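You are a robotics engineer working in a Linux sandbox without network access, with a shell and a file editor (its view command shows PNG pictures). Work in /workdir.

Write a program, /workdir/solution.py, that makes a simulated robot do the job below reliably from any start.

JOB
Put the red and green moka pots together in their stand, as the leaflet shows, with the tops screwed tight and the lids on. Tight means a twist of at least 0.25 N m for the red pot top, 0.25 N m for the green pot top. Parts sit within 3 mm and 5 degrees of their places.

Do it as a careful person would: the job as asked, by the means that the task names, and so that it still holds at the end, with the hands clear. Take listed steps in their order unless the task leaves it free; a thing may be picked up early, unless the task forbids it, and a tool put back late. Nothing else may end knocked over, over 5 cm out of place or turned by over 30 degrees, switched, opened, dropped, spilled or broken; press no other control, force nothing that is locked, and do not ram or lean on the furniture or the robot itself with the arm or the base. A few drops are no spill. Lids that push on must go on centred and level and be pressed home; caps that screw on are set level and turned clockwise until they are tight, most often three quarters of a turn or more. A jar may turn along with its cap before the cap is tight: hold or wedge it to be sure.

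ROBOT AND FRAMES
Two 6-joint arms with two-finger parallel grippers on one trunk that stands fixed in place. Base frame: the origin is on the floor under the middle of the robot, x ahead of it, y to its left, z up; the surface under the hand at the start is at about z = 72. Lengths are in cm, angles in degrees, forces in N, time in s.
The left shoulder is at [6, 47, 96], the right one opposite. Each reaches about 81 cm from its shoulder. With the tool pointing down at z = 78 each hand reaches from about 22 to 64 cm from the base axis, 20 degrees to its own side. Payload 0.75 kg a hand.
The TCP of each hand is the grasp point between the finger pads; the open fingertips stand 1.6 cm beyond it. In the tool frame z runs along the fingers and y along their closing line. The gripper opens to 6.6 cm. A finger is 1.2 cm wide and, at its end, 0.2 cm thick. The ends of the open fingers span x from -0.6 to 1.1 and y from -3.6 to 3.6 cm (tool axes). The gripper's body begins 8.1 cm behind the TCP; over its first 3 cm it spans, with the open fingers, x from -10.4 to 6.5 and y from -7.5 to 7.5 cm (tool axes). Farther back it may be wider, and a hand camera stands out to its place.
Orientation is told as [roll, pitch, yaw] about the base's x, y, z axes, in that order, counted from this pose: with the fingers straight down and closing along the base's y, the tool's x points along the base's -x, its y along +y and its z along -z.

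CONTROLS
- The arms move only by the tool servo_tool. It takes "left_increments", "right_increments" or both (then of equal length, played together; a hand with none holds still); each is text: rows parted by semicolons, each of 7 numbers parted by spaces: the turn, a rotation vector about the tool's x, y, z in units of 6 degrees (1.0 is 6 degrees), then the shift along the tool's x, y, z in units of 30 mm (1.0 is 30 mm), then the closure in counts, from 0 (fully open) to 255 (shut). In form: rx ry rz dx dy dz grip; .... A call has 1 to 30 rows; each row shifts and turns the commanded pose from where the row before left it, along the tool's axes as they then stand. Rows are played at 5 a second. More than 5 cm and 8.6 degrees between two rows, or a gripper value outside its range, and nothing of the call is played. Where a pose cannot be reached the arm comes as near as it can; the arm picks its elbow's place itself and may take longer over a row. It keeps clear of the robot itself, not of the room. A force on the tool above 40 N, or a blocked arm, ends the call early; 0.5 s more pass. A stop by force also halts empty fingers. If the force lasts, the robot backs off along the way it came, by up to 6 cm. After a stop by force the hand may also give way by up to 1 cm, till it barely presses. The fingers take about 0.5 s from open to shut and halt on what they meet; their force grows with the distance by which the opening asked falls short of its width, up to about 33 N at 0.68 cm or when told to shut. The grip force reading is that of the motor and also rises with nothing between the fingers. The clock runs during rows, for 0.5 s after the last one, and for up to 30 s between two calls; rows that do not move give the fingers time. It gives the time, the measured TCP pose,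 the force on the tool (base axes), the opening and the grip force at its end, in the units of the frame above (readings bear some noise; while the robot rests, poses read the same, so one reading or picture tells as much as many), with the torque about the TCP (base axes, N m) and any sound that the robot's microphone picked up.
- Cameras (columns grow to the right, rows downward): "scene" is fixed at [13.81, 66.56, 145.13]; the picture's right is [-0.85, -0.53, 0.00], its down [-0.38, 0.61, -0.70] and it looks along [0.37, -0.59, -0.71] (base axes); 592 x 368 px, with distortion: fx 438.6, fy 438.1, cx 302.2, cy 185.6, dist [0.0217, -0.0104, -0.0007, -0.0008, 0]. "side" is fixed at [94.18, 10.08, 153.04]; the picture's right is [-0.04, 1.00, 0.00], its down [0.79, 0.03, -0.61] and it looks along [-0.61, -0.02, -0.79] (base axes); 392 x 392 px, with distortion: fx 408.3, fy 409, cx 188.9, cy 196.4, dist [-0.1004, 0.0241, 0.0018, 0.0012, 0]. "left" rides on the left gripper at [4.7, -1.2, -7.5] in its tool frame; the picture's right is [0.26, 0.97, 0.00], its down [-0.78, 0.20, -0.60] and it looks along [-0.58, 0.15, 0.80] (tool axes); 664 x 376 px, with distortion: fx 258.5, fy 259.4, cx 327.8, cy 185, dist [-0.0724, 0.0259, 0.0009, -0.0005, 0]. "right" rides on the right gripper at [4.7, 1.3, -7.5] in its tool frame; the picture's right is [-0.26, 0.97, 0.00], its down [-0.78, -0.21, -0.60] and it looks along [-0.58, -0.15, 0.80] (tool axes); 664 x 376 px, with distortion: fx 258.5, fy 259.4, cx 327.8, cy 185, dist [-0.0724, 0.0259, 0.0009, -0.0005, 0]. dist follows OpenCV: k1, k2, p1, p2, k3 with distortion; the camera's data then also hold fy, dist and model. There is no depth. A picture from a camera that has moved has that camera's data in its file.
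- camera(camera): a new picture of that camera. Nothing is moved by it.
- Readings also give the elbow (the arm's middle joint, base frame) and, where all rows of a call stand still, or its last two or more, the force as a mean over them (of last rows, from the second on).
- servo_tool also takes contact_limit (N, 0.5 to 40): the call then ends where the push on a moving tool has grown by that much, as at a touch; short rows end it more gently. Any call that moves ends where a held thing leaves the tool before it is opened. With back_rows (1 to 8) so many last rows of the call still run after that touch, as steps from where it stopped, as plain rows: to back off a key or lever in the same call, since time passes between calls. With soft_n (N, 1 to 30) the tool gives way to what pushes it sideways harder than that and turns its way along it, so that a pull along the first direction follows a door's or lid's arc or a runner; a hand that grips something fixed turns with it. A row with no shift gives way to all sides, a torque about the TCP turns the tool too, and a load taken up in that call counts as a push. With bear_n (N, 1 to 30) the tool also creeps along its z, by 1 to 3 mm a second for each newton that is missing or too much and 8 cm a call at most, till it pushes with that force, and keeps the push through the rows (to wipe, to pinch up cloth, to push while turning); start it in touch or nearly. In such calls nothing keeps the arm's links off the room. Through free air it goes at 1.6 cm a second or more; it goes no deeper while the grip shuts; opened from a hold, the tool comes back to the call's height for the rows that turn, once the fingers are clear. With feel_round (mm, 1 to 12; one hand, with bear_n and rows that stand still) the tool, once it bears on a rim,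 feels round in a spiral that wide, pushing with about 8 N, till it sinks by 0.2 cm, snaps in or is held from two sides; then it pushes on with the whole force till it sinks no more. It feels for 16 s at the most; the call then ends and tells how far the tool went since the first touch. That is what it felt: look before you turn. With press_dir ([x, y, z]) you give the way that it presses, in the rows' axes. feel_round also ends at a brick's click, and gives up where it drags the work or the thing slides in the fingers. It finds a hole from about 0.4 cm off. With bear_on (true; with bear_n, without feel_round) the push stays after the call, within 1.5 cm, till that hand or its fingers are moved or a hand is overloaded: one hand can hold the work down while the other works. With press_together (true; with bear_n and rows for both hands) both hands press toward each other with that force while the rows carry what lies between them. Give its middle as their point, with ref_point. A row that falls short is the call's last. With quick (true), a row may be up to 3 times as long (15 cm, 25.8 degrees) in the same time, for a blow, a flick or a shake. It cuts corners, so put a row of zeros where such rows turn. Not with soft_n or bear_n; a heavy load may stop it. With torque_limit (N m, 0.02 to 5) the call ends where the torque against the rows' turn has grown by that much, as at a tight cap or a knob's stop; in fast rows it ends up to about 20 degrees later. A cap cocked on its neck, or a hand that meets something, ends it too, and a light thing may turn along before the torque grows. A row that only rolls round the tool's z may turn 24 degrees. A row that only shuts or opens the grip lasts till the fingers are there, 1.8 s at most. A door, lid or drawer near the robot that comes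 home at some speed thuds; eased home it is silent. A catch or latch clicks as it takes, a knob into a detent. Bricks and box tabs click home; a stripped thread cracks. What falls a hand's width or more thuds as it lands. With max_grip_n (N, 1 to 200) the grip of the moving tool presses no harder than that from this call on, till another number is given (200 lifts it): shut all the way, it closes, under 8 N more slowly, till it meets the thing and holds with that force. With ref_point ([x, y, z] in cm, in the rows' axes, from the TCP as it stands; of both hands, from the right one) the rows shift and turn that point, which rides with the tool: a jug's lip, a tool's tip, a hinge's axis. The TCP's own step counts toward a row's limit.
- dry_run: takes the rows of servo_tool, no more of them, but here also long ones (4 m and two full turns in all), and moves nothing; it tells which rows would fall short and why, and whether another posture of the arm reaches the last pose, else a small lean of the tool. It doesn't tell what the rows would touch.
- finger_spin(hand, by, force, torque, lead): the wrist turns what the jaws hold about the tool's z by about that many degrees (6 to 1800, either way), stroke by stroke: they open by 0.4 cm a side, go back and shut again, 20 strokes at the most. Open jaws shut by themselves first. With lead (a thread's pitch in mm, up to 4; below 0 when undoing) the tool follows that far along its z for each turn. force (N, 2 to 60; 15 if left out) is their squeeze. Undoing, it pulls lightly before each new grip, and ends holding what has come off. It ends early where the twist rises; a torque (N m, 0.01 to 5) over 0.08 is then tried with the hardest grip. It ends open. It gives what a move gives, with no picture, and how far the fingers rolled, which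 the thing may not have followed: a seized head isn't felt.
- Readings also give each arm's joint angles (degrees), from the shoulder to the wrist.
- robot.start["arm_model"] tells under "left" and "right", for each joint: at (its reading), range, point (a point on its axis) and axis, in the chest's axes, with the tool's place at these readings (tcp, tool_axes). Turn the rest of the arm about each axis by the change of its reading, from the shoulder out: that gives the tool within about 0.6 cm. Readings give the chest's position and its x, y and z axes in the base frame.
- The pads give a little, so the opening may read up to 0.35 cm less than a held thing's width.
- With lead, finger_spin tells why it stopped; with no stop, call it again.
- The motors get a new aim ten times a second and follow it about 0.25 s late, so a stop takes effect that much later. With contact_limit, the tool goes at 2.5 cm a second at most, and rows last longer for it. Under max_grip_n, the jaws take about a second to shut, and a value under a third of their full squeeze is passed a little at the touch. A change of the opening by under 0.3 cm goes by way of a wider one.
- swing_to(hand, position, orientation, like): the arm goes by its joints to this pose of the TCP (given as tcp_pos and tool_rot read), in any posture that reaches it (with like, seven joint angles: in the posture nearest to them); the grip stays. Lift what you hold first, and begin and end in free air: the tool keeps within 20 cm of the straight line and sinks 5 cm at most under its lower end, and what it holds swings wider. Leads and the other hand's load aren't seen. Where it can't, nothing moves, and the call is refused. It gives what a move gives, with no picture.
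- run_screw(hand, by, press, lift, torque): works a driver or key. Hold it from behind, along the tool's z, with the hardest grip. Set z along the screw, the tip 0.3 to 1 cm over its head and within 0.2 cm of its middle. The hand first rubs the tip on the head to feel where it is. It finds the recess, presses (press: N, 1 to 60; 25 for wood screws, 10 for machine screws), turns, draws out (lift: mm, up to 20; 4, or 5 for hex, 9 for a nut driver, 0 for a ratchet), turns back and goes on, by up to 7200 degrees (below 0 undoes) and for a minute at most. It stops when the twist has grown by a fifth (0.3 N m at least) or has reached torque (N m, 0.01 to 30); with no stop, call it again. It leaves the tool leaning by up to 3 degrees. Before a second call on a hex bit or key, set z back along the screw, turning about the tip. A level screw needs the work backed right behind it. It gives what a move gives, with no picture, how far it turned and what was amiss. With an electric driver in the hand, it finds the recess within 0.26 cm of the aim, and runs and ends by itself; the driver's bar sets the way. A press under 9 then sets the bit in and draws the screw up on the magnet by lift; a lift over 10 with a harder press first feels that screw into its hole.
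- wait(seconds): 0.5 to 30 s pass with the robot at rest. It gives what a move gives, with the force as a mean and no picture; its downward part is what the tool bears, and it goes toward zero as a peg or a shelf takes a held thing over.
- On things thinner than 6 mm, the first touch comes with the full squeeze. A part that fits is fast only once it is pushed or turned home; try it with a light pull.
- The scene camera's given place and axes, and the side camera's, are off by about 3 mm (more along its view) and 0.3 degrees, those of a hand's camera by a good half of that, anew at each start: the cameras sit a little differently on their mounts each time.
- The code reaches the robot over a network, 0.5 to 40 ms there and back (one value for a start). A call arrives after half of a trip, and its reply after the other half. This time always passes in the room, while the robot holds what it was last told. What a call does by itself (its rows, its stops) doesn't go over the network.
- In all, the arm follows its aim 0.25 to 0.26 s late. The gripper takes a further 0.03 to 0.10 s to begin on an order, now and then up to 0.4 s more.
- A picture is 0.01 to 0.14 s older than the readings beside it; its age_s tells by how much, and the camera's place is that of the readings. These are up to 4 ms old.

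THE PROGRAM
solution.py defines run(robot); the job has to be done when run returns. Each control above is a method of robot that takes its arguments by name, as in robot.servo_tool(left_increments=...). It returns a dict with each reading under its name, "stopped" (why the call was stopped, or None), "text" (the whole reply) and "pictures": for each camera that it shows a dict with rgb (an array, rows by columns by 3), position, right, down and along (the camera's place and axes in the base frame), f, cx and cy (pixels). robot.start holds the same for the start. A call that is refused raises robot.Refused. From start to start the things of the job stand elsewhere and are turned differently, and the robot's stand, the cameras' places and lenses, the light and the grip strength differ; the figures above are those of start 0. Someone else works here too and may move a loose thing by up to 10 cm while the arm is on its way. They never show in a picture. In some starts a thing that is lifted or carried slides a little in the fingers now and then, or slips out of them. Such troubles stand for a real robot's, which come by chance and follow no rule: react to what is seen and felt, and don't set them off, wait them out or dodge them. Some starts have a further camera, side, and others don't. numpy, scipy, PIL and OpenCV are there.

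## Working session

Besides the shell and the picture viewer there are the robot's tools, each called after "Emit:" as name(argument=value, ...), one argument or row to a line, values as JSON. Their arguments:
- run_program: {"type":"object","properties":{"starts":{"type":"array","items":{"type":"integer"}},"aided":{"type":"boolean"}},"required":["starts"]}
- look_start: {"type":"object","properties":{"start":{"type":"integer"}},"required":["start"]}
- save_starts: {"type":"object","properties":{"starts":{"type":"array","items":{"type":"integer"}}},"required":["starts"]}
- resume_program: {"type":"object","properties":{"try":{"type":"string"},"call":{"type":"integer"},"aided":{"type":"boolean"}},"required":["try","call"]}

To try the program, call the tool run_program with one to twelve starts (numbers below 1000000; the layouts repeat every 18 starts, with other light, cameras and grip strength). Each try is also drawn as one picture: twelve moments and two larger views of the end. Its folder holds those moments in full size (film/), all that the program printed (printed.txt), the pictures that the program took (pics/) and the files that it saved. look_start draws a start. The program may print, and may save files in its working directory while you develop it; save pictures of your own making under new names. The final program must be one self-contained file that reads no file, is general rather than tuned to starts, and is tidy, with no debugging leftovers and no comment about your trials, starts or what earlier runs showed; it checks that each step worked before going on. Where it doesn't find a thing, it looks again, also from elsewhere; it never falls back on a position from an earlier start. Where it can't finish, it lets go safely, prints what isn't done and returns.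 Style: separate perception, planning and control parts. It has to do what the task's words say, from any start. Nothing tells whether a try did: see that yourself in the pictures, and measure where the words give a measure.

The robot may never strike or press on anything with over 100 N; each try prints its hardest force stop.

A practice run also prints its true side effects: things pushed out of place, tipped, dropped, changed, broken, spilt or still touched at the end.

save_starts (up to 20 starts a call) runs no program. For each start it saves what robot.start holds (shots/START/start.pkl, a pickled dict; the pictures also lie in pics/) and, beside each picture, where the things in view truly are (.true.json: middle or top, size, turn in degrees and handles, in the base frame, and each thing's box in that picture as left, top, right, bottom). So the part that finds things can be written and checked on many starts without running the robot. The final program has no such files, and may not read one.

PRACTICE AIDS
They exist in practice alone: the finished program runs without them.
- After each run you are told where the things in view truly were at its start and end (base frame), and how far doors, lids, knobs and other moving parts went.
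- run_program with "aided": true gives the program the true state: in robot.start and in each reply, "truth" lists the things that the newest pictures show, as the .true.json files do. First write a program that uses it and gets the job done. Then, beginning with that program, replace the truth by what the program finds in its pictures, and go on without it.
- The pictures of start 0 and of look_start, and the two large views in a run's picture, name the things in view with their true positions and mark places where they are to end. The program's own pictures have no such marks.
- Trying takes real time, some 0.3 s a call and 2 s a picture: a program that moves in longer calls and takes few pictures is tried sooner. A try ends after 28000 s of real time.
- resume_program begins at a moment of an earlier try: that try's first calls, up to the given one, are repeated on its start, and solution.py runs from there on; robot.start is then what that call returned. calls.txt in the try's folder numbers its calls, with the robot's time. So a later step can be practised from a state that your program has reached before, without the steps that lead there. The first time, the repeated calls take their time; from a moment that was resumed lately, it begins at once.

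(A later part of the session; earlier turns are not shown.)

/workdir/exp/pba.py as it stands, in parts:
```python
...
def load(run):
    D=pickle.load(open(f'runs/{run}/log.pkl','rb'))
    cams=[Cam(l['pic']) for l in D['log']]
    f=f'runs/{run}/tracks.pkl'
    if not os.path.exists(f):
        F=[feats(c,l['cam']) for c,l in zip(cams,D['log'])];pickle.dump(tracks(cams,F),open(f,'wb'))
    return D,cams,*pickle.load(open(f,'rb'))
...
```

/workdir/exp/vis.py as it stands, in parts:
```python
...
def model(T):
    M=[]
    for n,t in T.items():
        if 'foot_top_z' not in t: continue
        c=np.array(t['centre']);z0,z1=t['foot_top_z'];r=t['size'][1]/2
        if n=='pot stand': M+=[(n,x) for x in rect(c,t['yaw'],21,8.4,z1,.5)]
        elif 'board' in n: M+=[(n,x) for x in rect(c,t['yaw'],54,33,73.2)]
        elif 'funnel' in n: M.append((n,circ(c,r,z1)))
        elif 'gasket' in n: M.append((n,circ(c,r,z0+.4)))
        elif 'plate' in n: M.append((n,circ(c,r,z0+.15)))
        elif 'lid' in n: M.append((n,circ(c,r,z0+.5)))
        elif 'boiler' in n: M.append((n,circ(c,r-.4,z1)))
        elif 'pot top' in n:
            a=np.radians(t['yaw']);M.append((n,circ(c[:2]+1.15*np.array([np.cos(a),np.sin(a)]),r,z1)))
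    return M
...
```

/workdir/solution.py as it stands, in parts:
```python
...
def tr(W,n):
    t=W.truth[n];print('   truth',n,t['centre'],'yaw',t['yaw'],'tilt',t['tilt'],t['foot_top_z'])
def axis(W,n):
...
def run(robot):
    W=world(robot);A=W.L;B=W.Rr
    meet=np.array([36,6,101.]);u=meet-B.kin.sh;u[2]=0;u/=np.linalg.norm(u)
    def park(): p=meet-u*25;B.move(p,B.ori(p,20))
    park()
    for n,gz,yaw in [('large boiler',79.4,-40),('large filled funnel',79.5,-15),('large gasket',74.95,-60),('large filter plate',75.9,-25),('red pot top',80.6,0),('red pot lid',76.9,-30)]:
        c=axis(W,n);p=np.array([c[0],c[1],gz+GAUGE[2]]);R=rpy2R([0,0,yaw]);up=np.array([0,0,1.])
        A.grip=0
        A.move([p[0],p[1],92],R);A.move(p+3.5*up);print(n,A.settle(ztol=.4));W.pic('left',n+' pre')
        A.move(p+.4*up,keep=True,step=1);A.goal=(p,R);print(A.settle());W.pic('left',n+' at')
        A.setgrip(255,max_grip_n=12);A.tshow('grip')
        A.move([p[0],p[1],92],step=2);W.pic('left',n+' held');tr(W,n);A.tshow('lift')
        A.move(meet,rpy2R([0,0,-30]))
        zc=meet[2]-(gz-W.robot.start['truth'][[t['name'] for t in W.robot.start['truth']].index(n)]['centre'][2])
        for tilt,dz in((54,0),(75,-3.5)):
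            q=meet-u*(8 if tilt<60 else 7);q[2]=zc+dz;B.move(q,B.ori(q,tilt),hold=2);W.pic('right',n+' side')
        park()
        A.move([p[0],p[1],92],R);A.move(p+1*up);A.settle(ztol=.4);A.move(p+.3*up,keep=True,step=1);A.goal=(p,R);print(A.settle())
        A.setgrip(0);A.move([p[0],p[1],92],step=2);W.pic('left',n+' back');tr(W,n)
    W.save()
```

View /workdir/v/a.png

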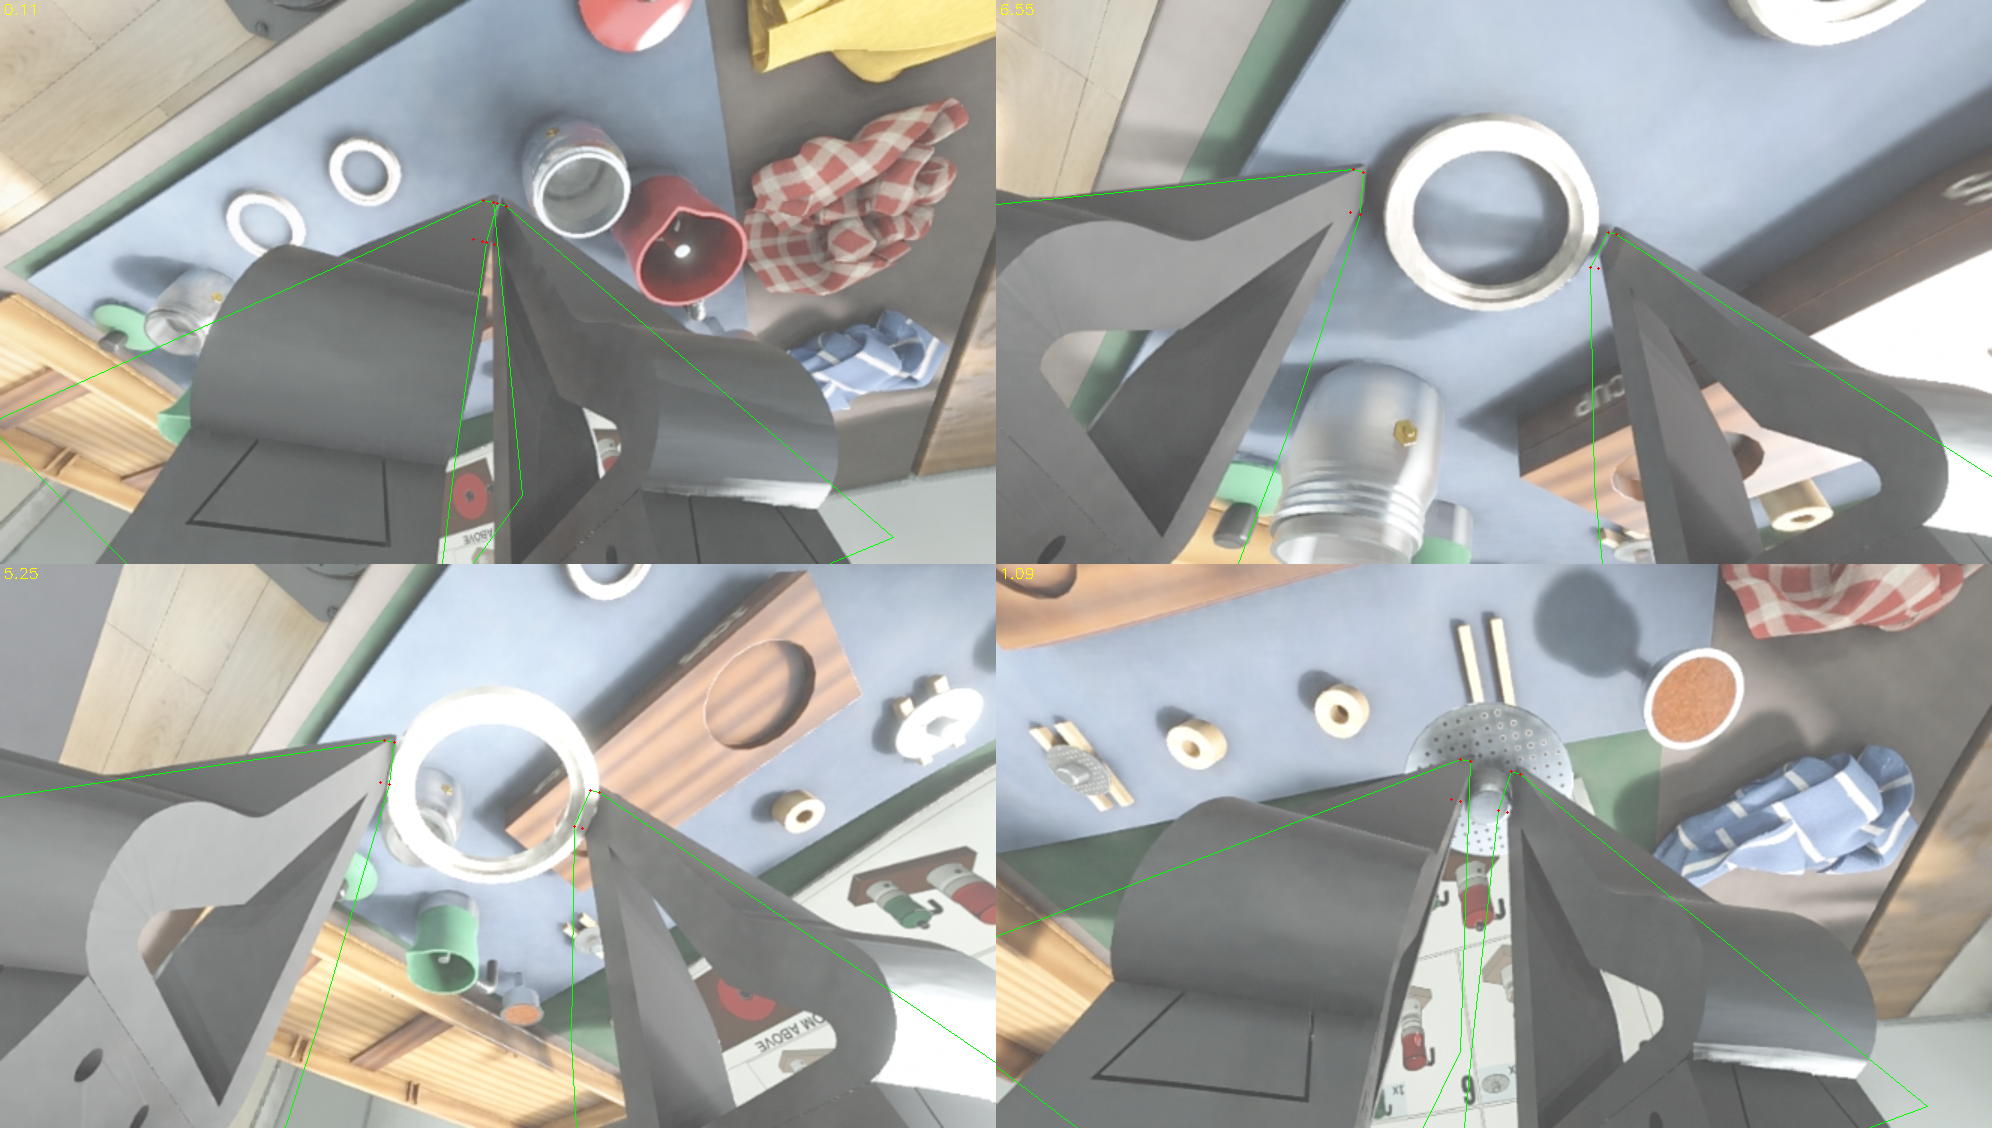

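```bash
cd /workdir; mkdir -p src; cat > src/a_geometry.py <<'E'
import math
from dataclasses import dataclass, field

import cv2
import numpy as np
from scipy import ndimage, sparse
from scipy.spatial.transform import Rotation

# ======================================================================================
# Geometry and kinematics (cm and radians, unless a name or comment says degrees)
# ======================================================================================

UP = np.array([0.0, 0.0, 1.0])
TOOL_DOWN = np.diag([-1.0, 1.0, -1.0])
MOVING_JOINTS = [0, 1, 3, 4, 5, 6]
rad, deg, norm = np.radians, np.degrees, np.linalg.norm


def turn(vector):
    """Rotation matrix of a rotation vector."""
    return cv2.Rodrigues(np.asarray(vector, float))[0]


def turn_of(matrix):
    """Rotation vector of a rotation matrix."""
    return Rotation.from_matrix(matrix).as_rotvec()


def nearest_rotation(matrix):
    left, _, right = np.linalg.svd(matrix)
    return left @ right


def wrap(angle):
    return (angle + np.pi) % (2 * np.pi) - np.pi


def bearing(vector):
    return math.atan2(vector[1], vector[0])


def level(angle):
    """Level unit vector with this bearing."""
    return np.array([math.cos(angle), math.sin(angle), 0.0])


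def at_height(point, z):
    return np.array([point[0], point[1], z], float)


def hand_axes(yaw, lean=0.0):
    """Tool axes with the camera facing `yaw` and the fingers leaning that way by `lean`."""
    return turn(UP * yaw) @ turn([0.0, -lean, 0.0]) @ TOOL_DOWN


@dataclass
class Pose:
    point: np.ndarray
    axes: np.ndarray

    def to_world(self, local):
        return self.point + np.asarray(local) @ self.axes.T

    def to_local(self, world):
        return (np.asarray(world) - self.point) @ self.axes

    def shifted(self, shift):
        return Pose(self.point + shift, self.axes)

    def turned(self, vector, about):
        rotation = turn(vector)
        return Pose(about + rotation @ (self.point - about), rotation @ self.axes)

    def error_to(self, other):
        return np.r_[other.point - self.point, turn_of(other.axes @ self.axes.T)]


class Chain:
    """The six joints of one arm."""

    def __init__(self, model, chest):
        self.home = rad(np.array(model["at"])[MOVING_JOINTS])
        self.limits = rad(np.array(model["range"])[MOVING_JOINTS])
        self.points = chest.to_world(np.array(model["point"])[MOVING_JOINTS])
        axes = np.array(model["axis"])[MOVING_JOINTS] @ chest.axes.T
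        self.axes = axes / norm(axes, axis=1)[:, None]
        tool_axes = nearest_rotation(chest.axes @ np.array(model["tool_axes"]).T)
        self.tool = Pose(chest.to_world(model["tcp"]), tool_axes)
        self.shoulder, elbow, wrist = self.points[[1, 2, 4]]
        self.span = norm(elbow - self.shoulder) + norm(wrist - elbow)
        self.hand_length = norm(self.tool.point - wrist)

    def state(self, joints):
        """Tool pose, Jacobian and a point on each joint's axis."""
        rotation, shift = np.eye(3), np.zeros(3)
        axes, points = np.zeros((6, 3)), np.zeros((6, 3))
        for i in range(6):
            axes[i], points[i] = rotation @ self.axes[i], rotation @ self.points[i] + shift
            rotation = rotation @ turn(self.axes[i] * (joints[i] - self.home[i]))
            shift = points[i] - rotation @ self.points[i]
        pose = Pose(rotation @ self.tool.point + shift, rotation @ self.tool.axes)
        return pose, np.vstack([np.cross(axes, pose.point - points).T, axes.T]), points

    def pose(self, joints):
        return self.state(joints)[0]

    def solve(self, pose, seed):
        """Joint angles near `seed` that bring the tool to `pose`, or as near as they can."""
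        joints = np.array(seed, float)
        for _ in range(40):
            reached, jacobian, _ = self.state(joints)
            error = reached.error_to(pose)
            if np.abs(error).max() < 1e-5:
                break
            step = np.linalg.solve(jacobian.T @ jacobian + 1e-4 * np.eye(6), jacobian.T @ error)
            joints += step * min(1.0, 0.25 / np.abs(step).max())
        return joints

    def wrist(self, pose):
        return pose.point - self.hand_length * pose.axes[:, 2]

    def slack(self, pose):
        """How much farther the arm could stretch with the hand turned as in `pose`."""
        return self.span - norm(self.wrist(pose) - self.shoulder)

    def heading(self, point):
        return bearing(point - self.shoulder)

    def roll(self, pose):
        """About the angle of the last joint in `pose`."""
        return wrap(bearing(pose.axes[:, 1]) - np.pi / 2 - self.heading(self.wrist(pose)))


E
cat > src/b_view.py <<'E'
# ======================================================================================
# Perception: pictures and edges
# ======================================================================================

# Outline of the finger on the tool's +y side, with y counted from its pad.
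FINGER_OUTLINE = np.array(
    [(x, y, 1.65) for x in (-0.6, 0.8) for y in (0.0, 0.3)]
    + [(x, y, -3.7) for x in (-2.9, 1.3) for y in (0.3, 2.2)]
    + [(1.9, 1.2, -3.7), (1.9, 2.6, -3.7)]
    + [(x, y, -6.0) for x in (-3.5, 1.6) for y in (0.3, 4.0)])


def sample(image, pixels):
    """Bilinear samples of an image at an array of (column, row) places."""
    flat = np.asarray(pixels, np.float32).reshape(-1, 2)
    padded = np.vstack([flat, np.zeros((-len(flat) % 512, 2), np.float32)]).reshape(-1, 512, 2)
    values = cv2.remap(image, padded, None, cv2.INTER_LINEAR, borderMode=cv2.BORDER_CONSTANT)
    values = values.reshape(-1, *image.shape[2:])[:len(flat)]
    return values.reshape(pixels.shape[:-1] + image.shape[2:])


class View:
    """A hand camera's picture, with the arm's readings when it was taken."""

    def __init__(self, picture, side, joints, read_tool, opening):
        self.rgb = np.ascontiguousarray(picture["rgb"])
        self.side, self.joints, self.opening = side, joints, opening
        self.focal = np.array([picture["f"], picture.get("fy", picture["f"])], float)
        self.middle = np.array([picture["cx"], picture["cy"]], float)
        self.distortion = np.array(picture.get("dist", np.zeros(5)), float)
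        axes = nearest_rotation(np.array([picture[k] for k in ("right", "down", "along")]).T)
        self.camera, self.tool = Pose(np.array(picture["position"], float), axes), read_tool
        self.mount = Pose(read_tool.to_local(self.camera.point), read_tool.axes.T @ axes)
        self.tone = cv2.GaussianBlur(self.rgb.astype(np.float32) / 255, (0, 0), 0.6) ** 0.7
        self.free = self.free_mask()

    def free_mask(self):
        """1 where the picture shows the room, 0 where it shows the hand's own fingers."""
        mask = np.zeros(self.rgb.shape[:2], np.uint8)
        mask[2:-2, 2:-2] = 1
        for sign in (1, -1):
            outline = (FINGER_OUTLINE + [0, self.opening / 2, 0]) * [1, sign, 1]
            pixels = self.project(self.tool.to_world(outline))
            cv2.fillConvexPoly(mask, cv2.convexHull(pixels.round().astype(np.int32)), 0)
        return cv2.erode(mask, np.ones((7, 7), np.uint8)).astype(np.float32)

    def project(self, points):
        local = self.camera.to_local(points)
        depth = np.maximum(local[..., 2], 0.05)
        x, y = local[..., 0] / depth, local[..., 1] / depth
        r2 = np.minimum(x * x + y * y, 9.0)
        k1, k2, p1, p2, k3 = self.distortion
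        gain = 1 + r2 * (k1 + r2 * (k2 + r2 * k3))
        bent = np.stack([x * gain + 2 * p1 * x * y + p2 * (r2 + 2 * x * x),
                         y * gain + p1 * (r2 + 2 * y * y) + 2 * p2 * x * y], -1)
        return np.clip(bent * self.focal + self.middle, -4000, 4000)

    def undistort(self, pixels):
        matrix = np.diag(np.r_[self.focal, 1.0])
        matrix[:2, 2] = self.middle
        pixels = np.asarray(pixels, float).reshape(-1, 1, 2)
        flat = cv2.undistortPointsIter(pixels, matrix, self.distortion, None, None, (3, 30, 1e-8))
        return flat.reshape(-1, 2)

    def sees(self, points):
        return sample(self.free, self.project(points)) > 0.99

    def normals(self, points, tangents):
        """Pixels of points on a curve and the curve's normals in the picture."""
        pixels = self.project(points)
        along = self.project(points + 0.01 * tangents) - pixels
        along /= norm(along, axis=-1, keepdims=True) + 1e-12
        return pixels, np.stack([-along[..., 1], along[..., 0]], -1)

    def trace(self, points, tangents, reach):
        """The edge within `reach` pixels of each point: its offset, strength and sign."""
        pixels, normals = self.normals(points, tangents)
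        steps = np.arange(-reach - 0.75, reach + 0.8, 0.25)
        profile = sample(self.tone, pixels[:, None] + steps[:, None] * normals[:, None])
        change, steps = profile[:, 4:] - profile[:, :-4], steps[2:-2]
        strength = norm(change, axis=2)
        peak = np.zeros(strength.shape, bool)
        peak[:, 1:-1] = (strength[:, 1:-1] >= strength[:, :-2]) & (strength[:, 1:-1] > strength[:, 2:])
        merit = peak * np.sqrt(strength) * np.exp(-0.5 * (steps / reach) ** 2)
        rows, best = np.arange(len(points)), np.clip(merit.argmax(1), 1, len(steps) - 2)
        before, top, after = (strength[rows, best + k] for k in (-1, 0, 1))
        fine = np.clip(0.5 * (before - after) / (before - 2 * top + after - 1e-9), -1, 1)
        visible = sample(self.free, pixels) > 0.99
        found = visible & (merit.max(1) > 0)
        return Trace(pixels, normals, steps[best] + 0.25 * fine, top * found,
                     np.sign(change[rows, best].sum(1)), visible)


@dataclass
class Trace:
    pixels: np.ndarray
    normals: np.ndarray
    offset: np.ndarray
    strength: np.ndarray
    sign: np.ndarray
    visible: np.ndarray


@dataclass
class Outline:
    """Edges of a thing as points with tangents, in the thing's own frame."""
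    points: np.ndarray
    tangents: np.ndarray

    @staticmethod
    def rings(rings, spacing=0.2):
        points, tangents = [], []
        for radius, height in rings:
            count = max(16, int(2 * np.pi * radius / spacing))
            angle = np.arange(count) * 2 * np.pi / count
            cos, sin, one = np.cos(angle), np.sin(angle), np.ones(count)
            points.append(np.c_[radius * cos, radius * sin, height * one])
            tangents.append(np.c_[-sin, cos, 0 * one])
        return Outline(np.vstack(points), np.vstack(tangents))

    @staticmethod
    def rectangle(length, width, height, spacing):
        corners = np.array([(1, 1), (-1, 1), (-1, -1), (1, -1)]) * [length / 2, width / 2]
        points, tangents = [], []
        for start, end in zip(corners, np.roll(corners, -1, 0)):
            count = int(norm(end - start) / spacing)
            share = (np.arange(count)[:, None] + 0.5) / count
            points.append(np.c_[start + share * (end - start), np.full(count, height)])
            tangents.append(np.tile(np.r_[(end - start) / norm(end - start), 0.0], (count, 1)))
        return Outline(np.vstack(points), np.vstack(tangents))

    def shifted(self, shift):
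        return Outline(self.points + shift, self.tangents)

    def __add__(self, other):
        return Outline(np.vstack([self.points, other.points]), np.vstack([self.tangents, other.tangents]))


@dataclass
class Fit:
    pose: Pose
    support: float  # share of the visible outline that lies on an edge
    seen: float     # share of the outline that is visible


def search_outline(views, outline, pose, span, step=0.1):
    """The level shift of `pose`, within `span`, at which the outline lies best on edges."""
    ticks = np.arange(-span, span + 1e-6, step)
    shifts = np.stack(np.meshgrid(ticks, ticks, [0.0]), -1).reshape(-1, 1, 3)
    points = pose.to_world(outline.points[::2]) + shifts
    tangents = outline.tangents[::2] @ pose.axes.T
    total, count = 0.0, 0.0
    for view in views:
        pixels, normals = view.normals(points, tangents)
        soft = cv2.GaussianBlur(view.tone, (0, 0), 1.0)
        slope_x, slope_y = (sample(cv2.Sobel(soft, -1, *order), pixels) for order in ((1, 0), (0, 1)))
        across = norm(slope_x * normals[..., :1] + slope_y * normals[..., 1:], axis=-1)
        along = norm(slope_x * normals[..., 1:] - slope_y * normals[..., :1], axis=-1)
        visible = sample(view.free, pixels) > 0.99
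        total = total + (visible * (across - 2 * along).clip(0) / (across + 0.25)).sum(1)
        count = count + visible.sum(1)
    score = total / (count + 0.25 * points.shape[1])
    return pose.shifted(shifts[np.argmax(score), 0])


def fit_outline(views, outline, pose, spread, reaches=(4, 3, 2, 1.5, 1.5)):
    """Refines `pose` so that the outline lies on the edges in the views.

    `spread` is how far the pose may be off: three shifts and three turns along its own axes.
    Bright things bleed into dark ones in a picture; that shift is fitted along with the pose.
    """
    start, bleed = pose, 0.1
    frame = np.kron(np.eye(2), start.axes)
    prior = np.zeros((7, 7))
    prior[:6, :6] = frame @ np.diag(1 / np.square(spread)) @ frame.T
    prior[6, 6] = 1 / 0.1 ** 2
    for reach in reaches:
        points, tangents = pose.to_world(outline.points), outline.tangents @ pose.axes.T
        traces = [view.trace(points, tangents, reach) for view in views]
        rows = []
        for view, trace in zip(views, traces):
            slope = np.stack([((view.project(points + 0.01 * axis) - trace.pixels) * trace.normals).sum(1)
                              for axis in np.eye(3)], 1) / 0.01
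            rows.append(np.c_[slope, np.cross(points - pose.point, slope), -trace.sign])
        rows = np.vstack(rows)
        offset = np.concatenate([trace.offset for trace in traces])
        strength = np.concatenate([trace.strength for trace in traces])
        wanted = np.r_[pose.error_to(start), 0.1]
        step = np.r_[np.zeros(6), bleed]
        for _ in range(4):
            miss = offset - rows @ step
            weight = strength ** 2 / (strength ** 2 + 0.04 ** 2) / (1 + (miss / (0.4 * reach)) ** 2) ** 2
            weighted = rows.T * weight
            step = np.linalg.solve(weighted @ rows + prior, weighted @ offset + prior @ wanted)
        pose, bleed = Pose(pose.point + step[:3], turn(step[3:6]) @ pose.axes), step[6]
    visible = np.concatenate([trace.visible for trace in traces])
    hits = (np.abs(offset - rows @ step) < 0.6) & (strength > 0.025)
    return Fit(pose, hits.sum() / max(visible.sum(), 1), visible.mean())


E
cat > src/x_arm.py <<'E'
# ======================================================================================
# Control: one arm
# ======================================================================================

OPEN_WIDTH = 6.6
ROW_SHIFT, ROW_TURN = 3.0, rad(6.0)


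class Arm:
    """Moves one hand in the calibrated frame and takes its pictures."""

    def __init__(self, robot, readings, side):
        self.robot, self.readings, self.side = robot, readings, side
        chest = Pose(np.array(readings["chest position"]), nearest_rotation(np.array(readings["chest axes"]).T))
        self.chain = Chain(readings["arm_model"][side], chest)
        self.calibration = Calibration(self.chain)
        self.closure = 0
        self.resume()

    def resume(self):
        """Takes the place where the arm stands as its command and its goal."""
        self.command, self.goal = self.joints, self.pose

    def read(self, name):
        return self.readings[f"{self.side}_{name}"]

    @property
    def read_pose(self):
        axes = Rotation.from_euler("xyz", self.read("tool_rot"), degrees=True).as_matrix() @ TOOL_DOWN
        return Pose(np.array(self.read("tcp_pos")), axes)

    @property
    def joints(self):
        return self.chain.solve(self.read_pose, rad(np.array(self.read("joint angles"))[MOVING_JOINTS]))

    @property
    def pose(self):
        return self.calibration.tool(self.joints)

    @property
    def opening(self):
        return self.read("grip_width")

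    def look(self):
        picture = self.robot.camera(camera=self.side)["pictures"][self.side]
        view = View(picture, self.side, self.joints, self.read_pose, self.opening)
        self.calibration.place(view)
        return view

    def play(self, commands, **options):
        """Plays a list of joint commands, a row or more each. Returns why it stopped, if it did."""
        rows, last = [], self.chain.pose(self.command)
        for joints in commands:
            pose = self.chain.pose(joints)
            shift, spin = pose.point - last.point, turn_of(last.axes.T @ pose.axes)
            count = max(1, math.ceil(norm(shift) / 4.5), math.ceil(deg(norm(spin)) / 8.0))
            for i in range(count):
                local = shift @ last.axes @ turn(spin * i / count)
                numbers = np.r_[spin / ROW_TURN, local / ROW_SHIFT] / count
                rows.append(" ".join(f"{n:.5f}" for n in numbers) + f" {self.closure}")
            last = pose
        for first in range(0, len(rows), 30):
            increments = {f"{self.side}_increments": "; ".join(rows[first:first + 30])}
            reply = self.robot.servo_tool(**increments, **options)
            self.readings.update(reply)
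            if reply["stopped"]:
                self.resume()
                return reply["stopped"]
        self.command = commands[-1]
        return None

    def follow(self, poses, keep_trim=False, rest=0, **options):
        """Goes through the poses. With `keep_trim`, the lead that makes up for friction stays."""
        offsets = self.calibration.offsets
        joints = self.chain.solve(self.goal, self.joints + offsets)
        trim, commands = self.command + offsets - joints, []
        for i, pose in enumerate(poses):
            joints = self.chain.solve(pose, joints)
            commands.append(joints - offsets + trim * (1 if keep_trim else 1 - (i + 1) / len(poses)))
        self.goal = poses[-1]
        return self.play(commands + commands[-1:] * rest, **options)

    def move(self, pose, step=3.0, **options):
        """Goes straight to `pose`, `step` cm a row."""
        start, error = self.goal, self.goal.error_to(pose)
        count = max(1, math.ceil(norm(error[:3]) / step), math.ceil(norm(error[3:]) / ROW_TURN))
        poses = [Pose(start.point + error[:3] * share, turn(error[3:] * share) @ start.axes)
                 for share in np.arange(1, count + 1) / count]
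        return self.follow(poses, **options)

    def settle(self, pose=None, tip=(0, 0, 0), sideways=0.05, height=0.2, angle=rad(0.7), tries=10):
        """Trims the command until the point `tip` of the tool frame is where `pose` puts it."""
        self.goal = self.goal if pose is None else pose
        scale = 1 / np.array([sideways, sideways, height, angle, angle, angle])
        stiffness = np.diag(1 / rad([1.0, 0.5, 1.0, 1.0, 1.0, 1.0]))
        for attempt in range(tries + 1):
            reached, jacobian, _ = self.chain.state(self.joints + self.calibration.offsets)
            jacobian[:3] += np.cross(jacobian[3:].T, reached.axes @ tip).T
            error = reached.error_to(self.goal)
            error[:3] = self.goal.to_world(tip) - reached.to_world(tip)
            if norm(error[:2]) < sideways and abs(error[2]) < height and norm(error[3:]) < angle:
                return True
            step = np.linalg.lstsq(np.vstack([jacobian * scale[:, None], stiffness]),
                                   np.r_[error * scale, np.zeros(6)], rcond=None)[0]
            if attempt == tries or self.play([self.command + 0.8 * step]):
                return False

    def set_opening(self, width, force=200):
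        self.closure = int(np.clip(round(255 * (1 - width / OPEN_WIDTH)), 0, 255))
        return self.play([self.command], max_grip_n=force)


E
cat > src/c_calib.py <<'E'
class Calibration:
    """What an arm's readings are off by: its joints' zeros and its camera's seat."""

    SPREAD = np.r_[rad([1.0, 1.0, 1.0, 3.0, 3.0, 3.0]), [0.17] * 3, rad([0.17] * 3)]

    def __init__(self, chain):
        self.chain, self.values = chain, np.zeros(12)

    @property
    def offsets(self):
        return self.values[:6]

    def tool(self, joints):
        return self.chain.pose(joints + self.offsets)

    def place(self, view):
        """Sets the view's camera pose. Returns how that pose changes with the values."""
        tool, jacobian, _ = self.chain.state(view.joints + self.offsets)
        view.tool = tool
        view.camera = Pose(tool.to_world(view.mount.point + self.values[6:9]),
                           tool.axes @ turn(self.values[9:]) @ view.mount.axes)
        jacobian[:3] += np.cross(jacobian[3:].T, view.camera.point - tool.point).T
        return np.hstack([jacobian, np.kron(np.eye(2), tool.axes)])


E
cat > exp/dbg.py <<'E'
import pickle
np.set_printoptions(precision=2,suppress=True,linewidth=200)
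class Rec:
    """records pictures and truth"""
    def __init__(s,robot):
        s.r=robot;s.start=robot.start;s.Refused=robot.Refused;s.last=dict(robot.start);s.log=[];s.truth={};s.tag='';s.n=0;s.note(robot.start)
    def note(s,r):
        for t in (r.get('truth') or []): s.truth[t['name']]=t
    def __getattr__(s,name):
        def f(**k):
            r=getattr(s.r,name)(**k);s.last.update(r);s.note(r);s.n+=1
            if name=='camera': s.log.append(dict(tag=s.tag,n=s.n,cam=k['camera'],pic=r['pictures'][k['camera']],truth=dict(s.truth),read={k:v for k,v in s.last.items() if k not in('pictures','text','truth')}))
            return r
        return f
    def save(s,**k): pickle.dump(dict(log=s.log,model=s.start.get('arm_model'),**k),open('log.pkl','wb'))
def tr(R,*ns):
    for n in ns:
        t=R.truth[n];print('   truth',n,t['centre'],'yaw',t['yaw'],'tilt',t['tilt'],t['foot_top_z'])
def show(A,tag):
    L=A.readings;d=A.side;P=A.pose
    print(tag,'#',A.robot.n,'p',P.point,'rpy',Rotation.from_matrix(P.axes@TOOL_DOWN).as_euler('xyz',degrees=True).round(1),'F',L[d+'_contact_force'],'M',L[d+'_moment'],'w',L[d+'_grip_width'],L[d+'_finger_force'],L['stopped'] or '',[l for l in L['text'].split('\n') if not l.startswith(('left','right','chest','time'))] or '')
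CALX={'left':np.array([0.27,0.48,-0.33,-1.76,1.48,1.54,0.14,0.03,0.11,0.11,-0.28,-0.03]),'right':np.array([0.67,0.26,0,-1.15,-0.38,0.73,-0.08,0.08,-0.02,0.01,-0.11,-0.01])}
def arms0(robot):
    R=Rec(robot);rd=dict(robot.start)
    if 'arm_model' not in rd: rd['arm_model']=pickle.load(open('/workdir/shots/0/start.pkl','rb'))['arm_model']
    out=[]
    for s in('left','right'):
        A=Arm(R,rd,s);x=CALX[s].copy();x[:6]=rad(x[:6]);x[9:]=rad(x[9:]);A.calibration.values=x;A.resume();out.append(A)
    return R,*out
E
cat > exp/e5.py <<'E'
BZ=73.1
RINGS={'boiler':[(2.4,6.2),(2.17,6.2)],'funnel':[(2.4,5.25),(2.02,5.25)],'gasket':[(2.65,.8),(1.95,.55)],'plate':[(2.25,.15)],'top':[(3.1,7.4),(2.87,7.4),(.42,6.2)],'lid':[(3.1,.8),(.57,3.1)],'pocket':[(3.07,0)]}
def find(A,kind,p,span=.8,zs=.1,tag=''):
    A.robot.tag=kind+' '+tag;v=A.look();o=Outline.rings(RINGS[kind])
    P=search_outline([v],o,Pose(np.array(p,float),np.eye(3)),span) if span else Pose(p,np.eye(3))
    f=fit_outline([v],o,P,[1,1,zs,.005,.005,1e-3]);print('  find',kind,tag,f.pose.point,'sup %.2f seen %.2f'%(f.support,f.seen));return f.pose.point,v
def hover(A,p,yaw,z=92):
    if A.goal.point[2]<z: A.move(Pose(at_height(A.goal.point,z),A.goal.axes),2)
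    A.move(Pose(at_height(p,z),hand_axes(rad(yaw))))
def lower(A,P,tip=(0,0,0)):
    A.move(P.shifted(UP*1.),1,keep_trim=True,contact_limit=8);A.settle(tip=tip,height=.3);A.move(P.shifted(UP*.25),.5,keep_trim=True,contact_limit=8);return A.settle(P,tip,tries=4,height=.15)
def pick(A,kind,name,foot,gz,yaw,force=12):
    R=A.robot
    for k in range(2):
        t=R.truth[name];c=np.array(t['centre'])+[-.25,.3,0]
        if kind=='top': c+=1.6*level(rad(t['yaw']))
        hover(A,c,yaw);A.move(Pose(at_height(c,foot+gz+3.5),hand_axes(rad(yaw))),rest=1)
        c0=t['centre'];R.tag='check';A.look()
        if R.truth[name]['centre']==c0: break
    c,_=find(A,kind,at_height(c,foot),tag='pre')
    P=Pose(at_height(c,foot+gz),hand_axes(rad(yaw)));A.move(P.shifted(UP*2.4),1,keep_trim=True);A.settle(height=.4)
    c,_=find(A,kind,c,0,tag='near');P=Pose(at_height(c,foot+gz),hand_axes(rad(yaw)));A.settle(P.shifted(UP*2.3),height=.4)
    print(lower(A,P));A.set_opening(0,force);show(A,'grip '+kind)
    c,v=find(A,kind,c,0,tag='gripped');loc=v.tool.to_local(c);print('  local',loc)
    return loc
def put(A,kind,loc,target,yaw,above):
    ax=hand_axes(rad(yaw));P=Pose(target-ax@loc,ax)
    hover(A,P.point,yaw,max(93,P.point[2]+5));A.move(P.shifted(UP*above),1.5);A.settle(tip=loc,height=.4)
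    c,v=find(A,kind,A.pose.to_world(loc),0,tag='held');loc=v.tool.to_local(c);print('  local',loc)
    P=Pose(target-ax@loc,ax);A.settle(P.shifted(UP*(above-.1)),loc,height=.4)
    return P,loc
def side(B,p,tag):
    B.robot.tag=tag;B.look()
def run(robot):
    R,A,B=arms0(robot);yaw=-30
    u=level(rad(58));q=np.array([44.6,15.4,0])-u*13
    def peek(tag,z):
        P=Pose(at_height(q,z),hand_axes(rad(58),rad(50)));B.move(P.shifted(-u*8+UP*6));B.move(P,rest=2);R.tag=tag;B.look();B.move(P.shifted(-u*8+UP*6))
    B.move(Pose(np.array([32,-10,95.]),hand_axes(rad(58),rad(40))))
    hover(A,[44.6,15.4],yaw);A.move(Pose(np.array([44.6,15.4,81.]),hand_axes(rad(yaw))),rest=2)
    pk,_=find(A,'pocket',[44.6,15.4,BZ+2.4])
    loc=pick(A,'boiler','large boiler',BZ,5.0,-40,20)
    P,loc=put(A,'boiler',loc,at_height(pk,BZ+2.4),yaw,1.2);lower(A,P.shifted(UP*.1),loc);show(A,'at mouth')
    for i in range(2): A.move(A.goal.shifted(-UP*1.2),.15,keep_trim=True,contact_limit=4);show(A,'down');print('  foot',A.pose.to_world(loc)-[*pk[:2],BZ])
    A.set_opening(6.6);hover(A,A.goal.point,yaw);A.move(Pose(at_height(pk,85),hand_axes(rad(yaw))),rest=2)
    c,_=find(A,'boiler',at_height(pk,BZ+1.2),zs=.5,tag='placed');tr(R,'large boiler','pot stand');peek('boiler',84)
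    rim=R.truth['large boiler']['foot_top_z'][1]-.1
    loc=pick(A,'funnel','large filled funnel',BZ,5.3+1.1,-15)
    P,loc=put(A,'funnel',loc,at_height(c,rim-5.3+.9),yaw,5.5);A.move(P.shifted(UP*2),1,keep_trim=True);lower(A,P,loc);show(A,'funnel in')
    A.set_opening(6.6);A.move(Pose(at_height(pk,85),hand_axes(rad(yaw))),rest=2);c,_=find(A,'funnel',at_height(c,rim-5.2),zs=.3,tag='placed');tr(R,'large filled funnel','large boiler');peek('funnel',84)
    ftop=R.truth['large filled funnel']['foot_top_z'][1]-.1
    loc=pick(A,'gasket','large gasket',BZ,1.78,-60)
    P,loc=put(A,'gasket',loc,at_height(c,ftop),yaw,1.5);lower(A,P.shifted(UP*.1),loc);show(A,'gasket over')
    A.move(A.goal.shifted(-UP*1.2),.15,keep_trim=True,contact_limit=4);show(A,'down');print('  foot',A.pose.to_world(loc)-[*c[:2],ftop])
    A.set_opening(6.6);A.move(Pose(at_height(pk,85),hand_axes(rad(yaw))),rest=2);c,_=find(A,'gasket',at_height(c,ftop-.3),zs=.3,tag='placed');tr(R,'large gasket');peek('gasket',84)
    gtop=R.truth['large gasket']['foot_top_z'][1]-.1
    loc=pick(A,'plate','large filter plate',BZ+.7,2.0,-25)
    P,loc=put(A,'plate',loc,at_height(c,gtop),yaw,1.5);lower(A,P.shifted(UP*.1),loc);show(A,'plate over')
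    A.move(A.goal.shifted(-UP*1.2),.15,keep_trim=True,contact_limit=4);show(A,'down');print('  foot',A.pose.to_world(loc)-[*c[:2],gtop])
    A.set_opening(6.6);A.move(Pose(at_height(pk,85),hand_axes(rad(yaw))),rest=2);c2,_=find(A,'plate',at_height(c,gtop-.3),zs=.3,tag='placed');tr(R,'large filter plate','large gasket');peek('plate',84)
    loc=pick(A,'top','red pot top',BZ,6.6,0,30)
    hover(A,A.goal.point,0,97);hover(A,[38,10],0,97);B.move(Pose(at_height(np.array([38,10,0])-u*10,90),hand_axes(rad(58),rad(70))),rest=2);R.tag='under';B.look()
    B.move(Pose(np.array([28,-12,95.]),hand_axes(rad(58),rad(40))))
    P,loc=put(A,'top',loc,at_height(c,gtop),90,1.5);show(A,'top over');print(repr(c),repr(loc),gtop)
    R.save()
E
cat > build.sh <<'E'
#!/bin/bash
cd /workdir
case "$1" in
 core) cat src/a_geometry.py src/b_view.py src/c_calib.py src/x_arm.py exp/dbg.py "${@:2}" > solution.py;;
esac
python3 -c "import ast;ast.parse(open('solution.py').read())"
E
chmod +x build.sh; ./build.sh core exp/e5.py
```

```text
(no output)
```

Emit:
run_program(
  starts=[0],
  aided=true,
)

```text
start 0: the program ran to its end; ended at 272 s after 312 calls; force stops 0; side effects: pot large top is still touched; picture: runs/007_start0/film.png
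truly, at the start (base frame, cm): pot stand middle [44.9, 9.1, 74.4], turned -90.0 degrees; large boiler middle [33.3, 22.7, 76.3], turned -90.0 degrees; large filled funnel middle [57.7, 32.9, 75.9], turned -165.0 degrees; large gasket middle [33.4, 4.5, 73.6], turned -90.0 degrees; large filter plate middle [55.8, 23.1, 74.5], turned -90.0 degrees; red pot lid middle [31.0, 32.5, 74.7], turned -89.0 degrees; small boiler middle [36.0, -4.4, 75.9], turned -176.0 degrees; small filled funnel middle [55.4, -13.8, 75.5], turned 5.0 degrees; small gasket middle [33.3, 13.5, 73.6], turned -90.0 degrees; small filter plate middle [55.9, -4.9, 74.5], turned -90.0 degrees; green pot lid middle [35.3, -14.2, 74.7], turned 121.0 degrees; red pot top middle [45.8, 30.1, 76.9], turned -180.0 degrees; green pot top middle [46.1, -11.9, 76.4], turned -180.0 degrees; moka parts board middle [44.4, 9.1, 73.4], turned -90.0 degrees; walnut divider middle [37.7, -32.5, 73.0], turned -90.0 degrees; walnut divider middle [55.0, -32.5, 73.0], turned -90.0 degrees
truly, at the end (base frame, cm): pot stand middle [47.7, 4.5, 74.4], turned -91.0 degrees; large boiler middle [45.9, 14.3, 78.7], turned -77.0 degrees; large filled funnel middle [46.6, 13.9, 80.7], turned -175.0 degrees; large gasket middle [45.5, 14.6, 83.0], turned -63.0 degrees; large filter plate middle [44.4, 15.1, 83.5], turned -93.0 degrees; red pot lid middle [31.0, 32.5, 74.7], turned -89.0 degrees; small boiler middle [36.0, -4.4, 75.9], turned -176.0 degrees; small filled funnel middle [55.4, -13.8, 75.5], turned 5.0 degrees; small gasket middle [33.3, 13.5, 73.6], turned -90.0 degrees; small filter plate middle [55.9, -4.9, 74.5], turned -90.0 degrees; green pot lid middle [35.3, -14.2, 74.7], turned 121.0 degrees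; red pot top middle [45.2, 16.3, 90.2], turned -90.0 degrees; green pot top middle [46.1, -11.9, 76.4], turned -180.0 degrees; moka parts board middle [44.4, 9.1, 73.4], turned -90.0 degrees; walnut divider middle [37.7, -32.5, 73.0], turned -90.0 degrees; moka leaflet middle [76.7, 9.1, 85.3], turned -80.0 degrees
0.05 2.01]
gasket over # 187 p [45.65 14.69 86.5 ] rpy [  0.1  -0.1 -30.2] F [-10.7, 8.1, -1.6] M [-0.01, -0.09, 0.0] w 5.24 9.9  
down # 188 p [45.82 14.5  85.9 ] rpy [ -0.2  -0.3 -30.2] F [-3.0, 1.2, -1.2] M [-0.08, -0.17, -0.04] w 5.24 10.7 stopped in row 9 (left hand): the force on the tool changed by as much as was asked; the commanded pose now lies on the row's line, as far along as the tool got ["stopped in row 9 (left hand): the force on the tool changed by as much as was asked; the commanded pose now lies on the row's line, as far along as the tool got"]
  foot [ 0.1  -0.16 -0.6 ]
  find gasket placed [44.77 14.96 84.22] sup 0.28 seen 0.92
   truth large gasket [45.7, 14.3, 83.4] yaw -62.0 tilt 20 [81.8, 85.1]
  find plate pre [55.5  23.54 73.68] sup 0.83 seen 1.00
  find plate near [55.51 23.53 73.66] sup 0.87 seen 1.00
False
grip plate # 224 p [55.49 23.54 75.74] rpy [  0.1   0.2 -25.1] F [-5.4, 2.5, 3.6] M [0.05, -0.02, -0.06] w 1.08 16.0  
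  find plate gripped [55.54 23.58 73.65] sup 0.76 seen 0.49
  local [-0.03  0.06  2.09]
  find plate held [44.7  15.05 86.46] sup 0.76 seen 0.49
  local [0.03 0.08 2.08]
plate over # 248 p [44.74 14.87 87.1 ] rpy [ -0.   -0.  -30.3] F [0.4, -1.5, 1.9] M [-0.04, -0.12, -0.01] w 1.06 14.5  
down # 249 p [44.68 14.94 86.87] rpy [  0.1   0.3 -30.3] F [0.6, -0.8, -1.8] M [-0.15, -0.06, -0.01] w 1.06 15.1 stopped in row 5 (left hand): the force on the tool changed by as much as was asked; the commanded pose now lies on the row's line, as far along as the tool got ["stopped in row 5 (left hand): the force on the tool changed by as much as was asked; the commanded pose now lies on the row's line, as far along as the tool got"]
  foot [-0.09  0.06 -0.21]
  find plate placed [44.59 15.03 84.71] sup 0.31 seen 1.00
   truth large filter plate [44.4, 15.1, 83.5] yaw -93.0 tilt 18 [82.0, 85.1]
   truth large gasket [45.5, 14.6, 83.0] yaw -63.0 tilt 28 [81.0, 85.1]
  find top pre [43.9  30.41 73.16] sup 0.87 seen 1.00
  find top near [43.9  30.42 73.13] sup 0.84 seen 0.96
True
grip top # 291 p [43.9  30.38 79.73] rpy [-0.1 -0.   0.4] F [0.2, 1.3, 6.0] M [0.01, -0.03, 0.02] w 6.12 32.3  
  find top gripped [43.9  30.46 73.11] sup 0.76 seen 0.69
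  local [-0.    0.09  6.61]
  find top held [44.84 14.95 86.88] sup 0.73 seen 0.70
  local [0.   0.02 6.57]
top over # 312 p [44.89 14.94 93.04] rpy [-0.1  0.  90. ] F [-3.5, 2.4, -1.3] M [-0.08, -0.22, -0.01] w 6.12 32.4  
array([44.77, 14.96, 84.22]) array([0.  , 0.02, 6.57]) 85.0
```

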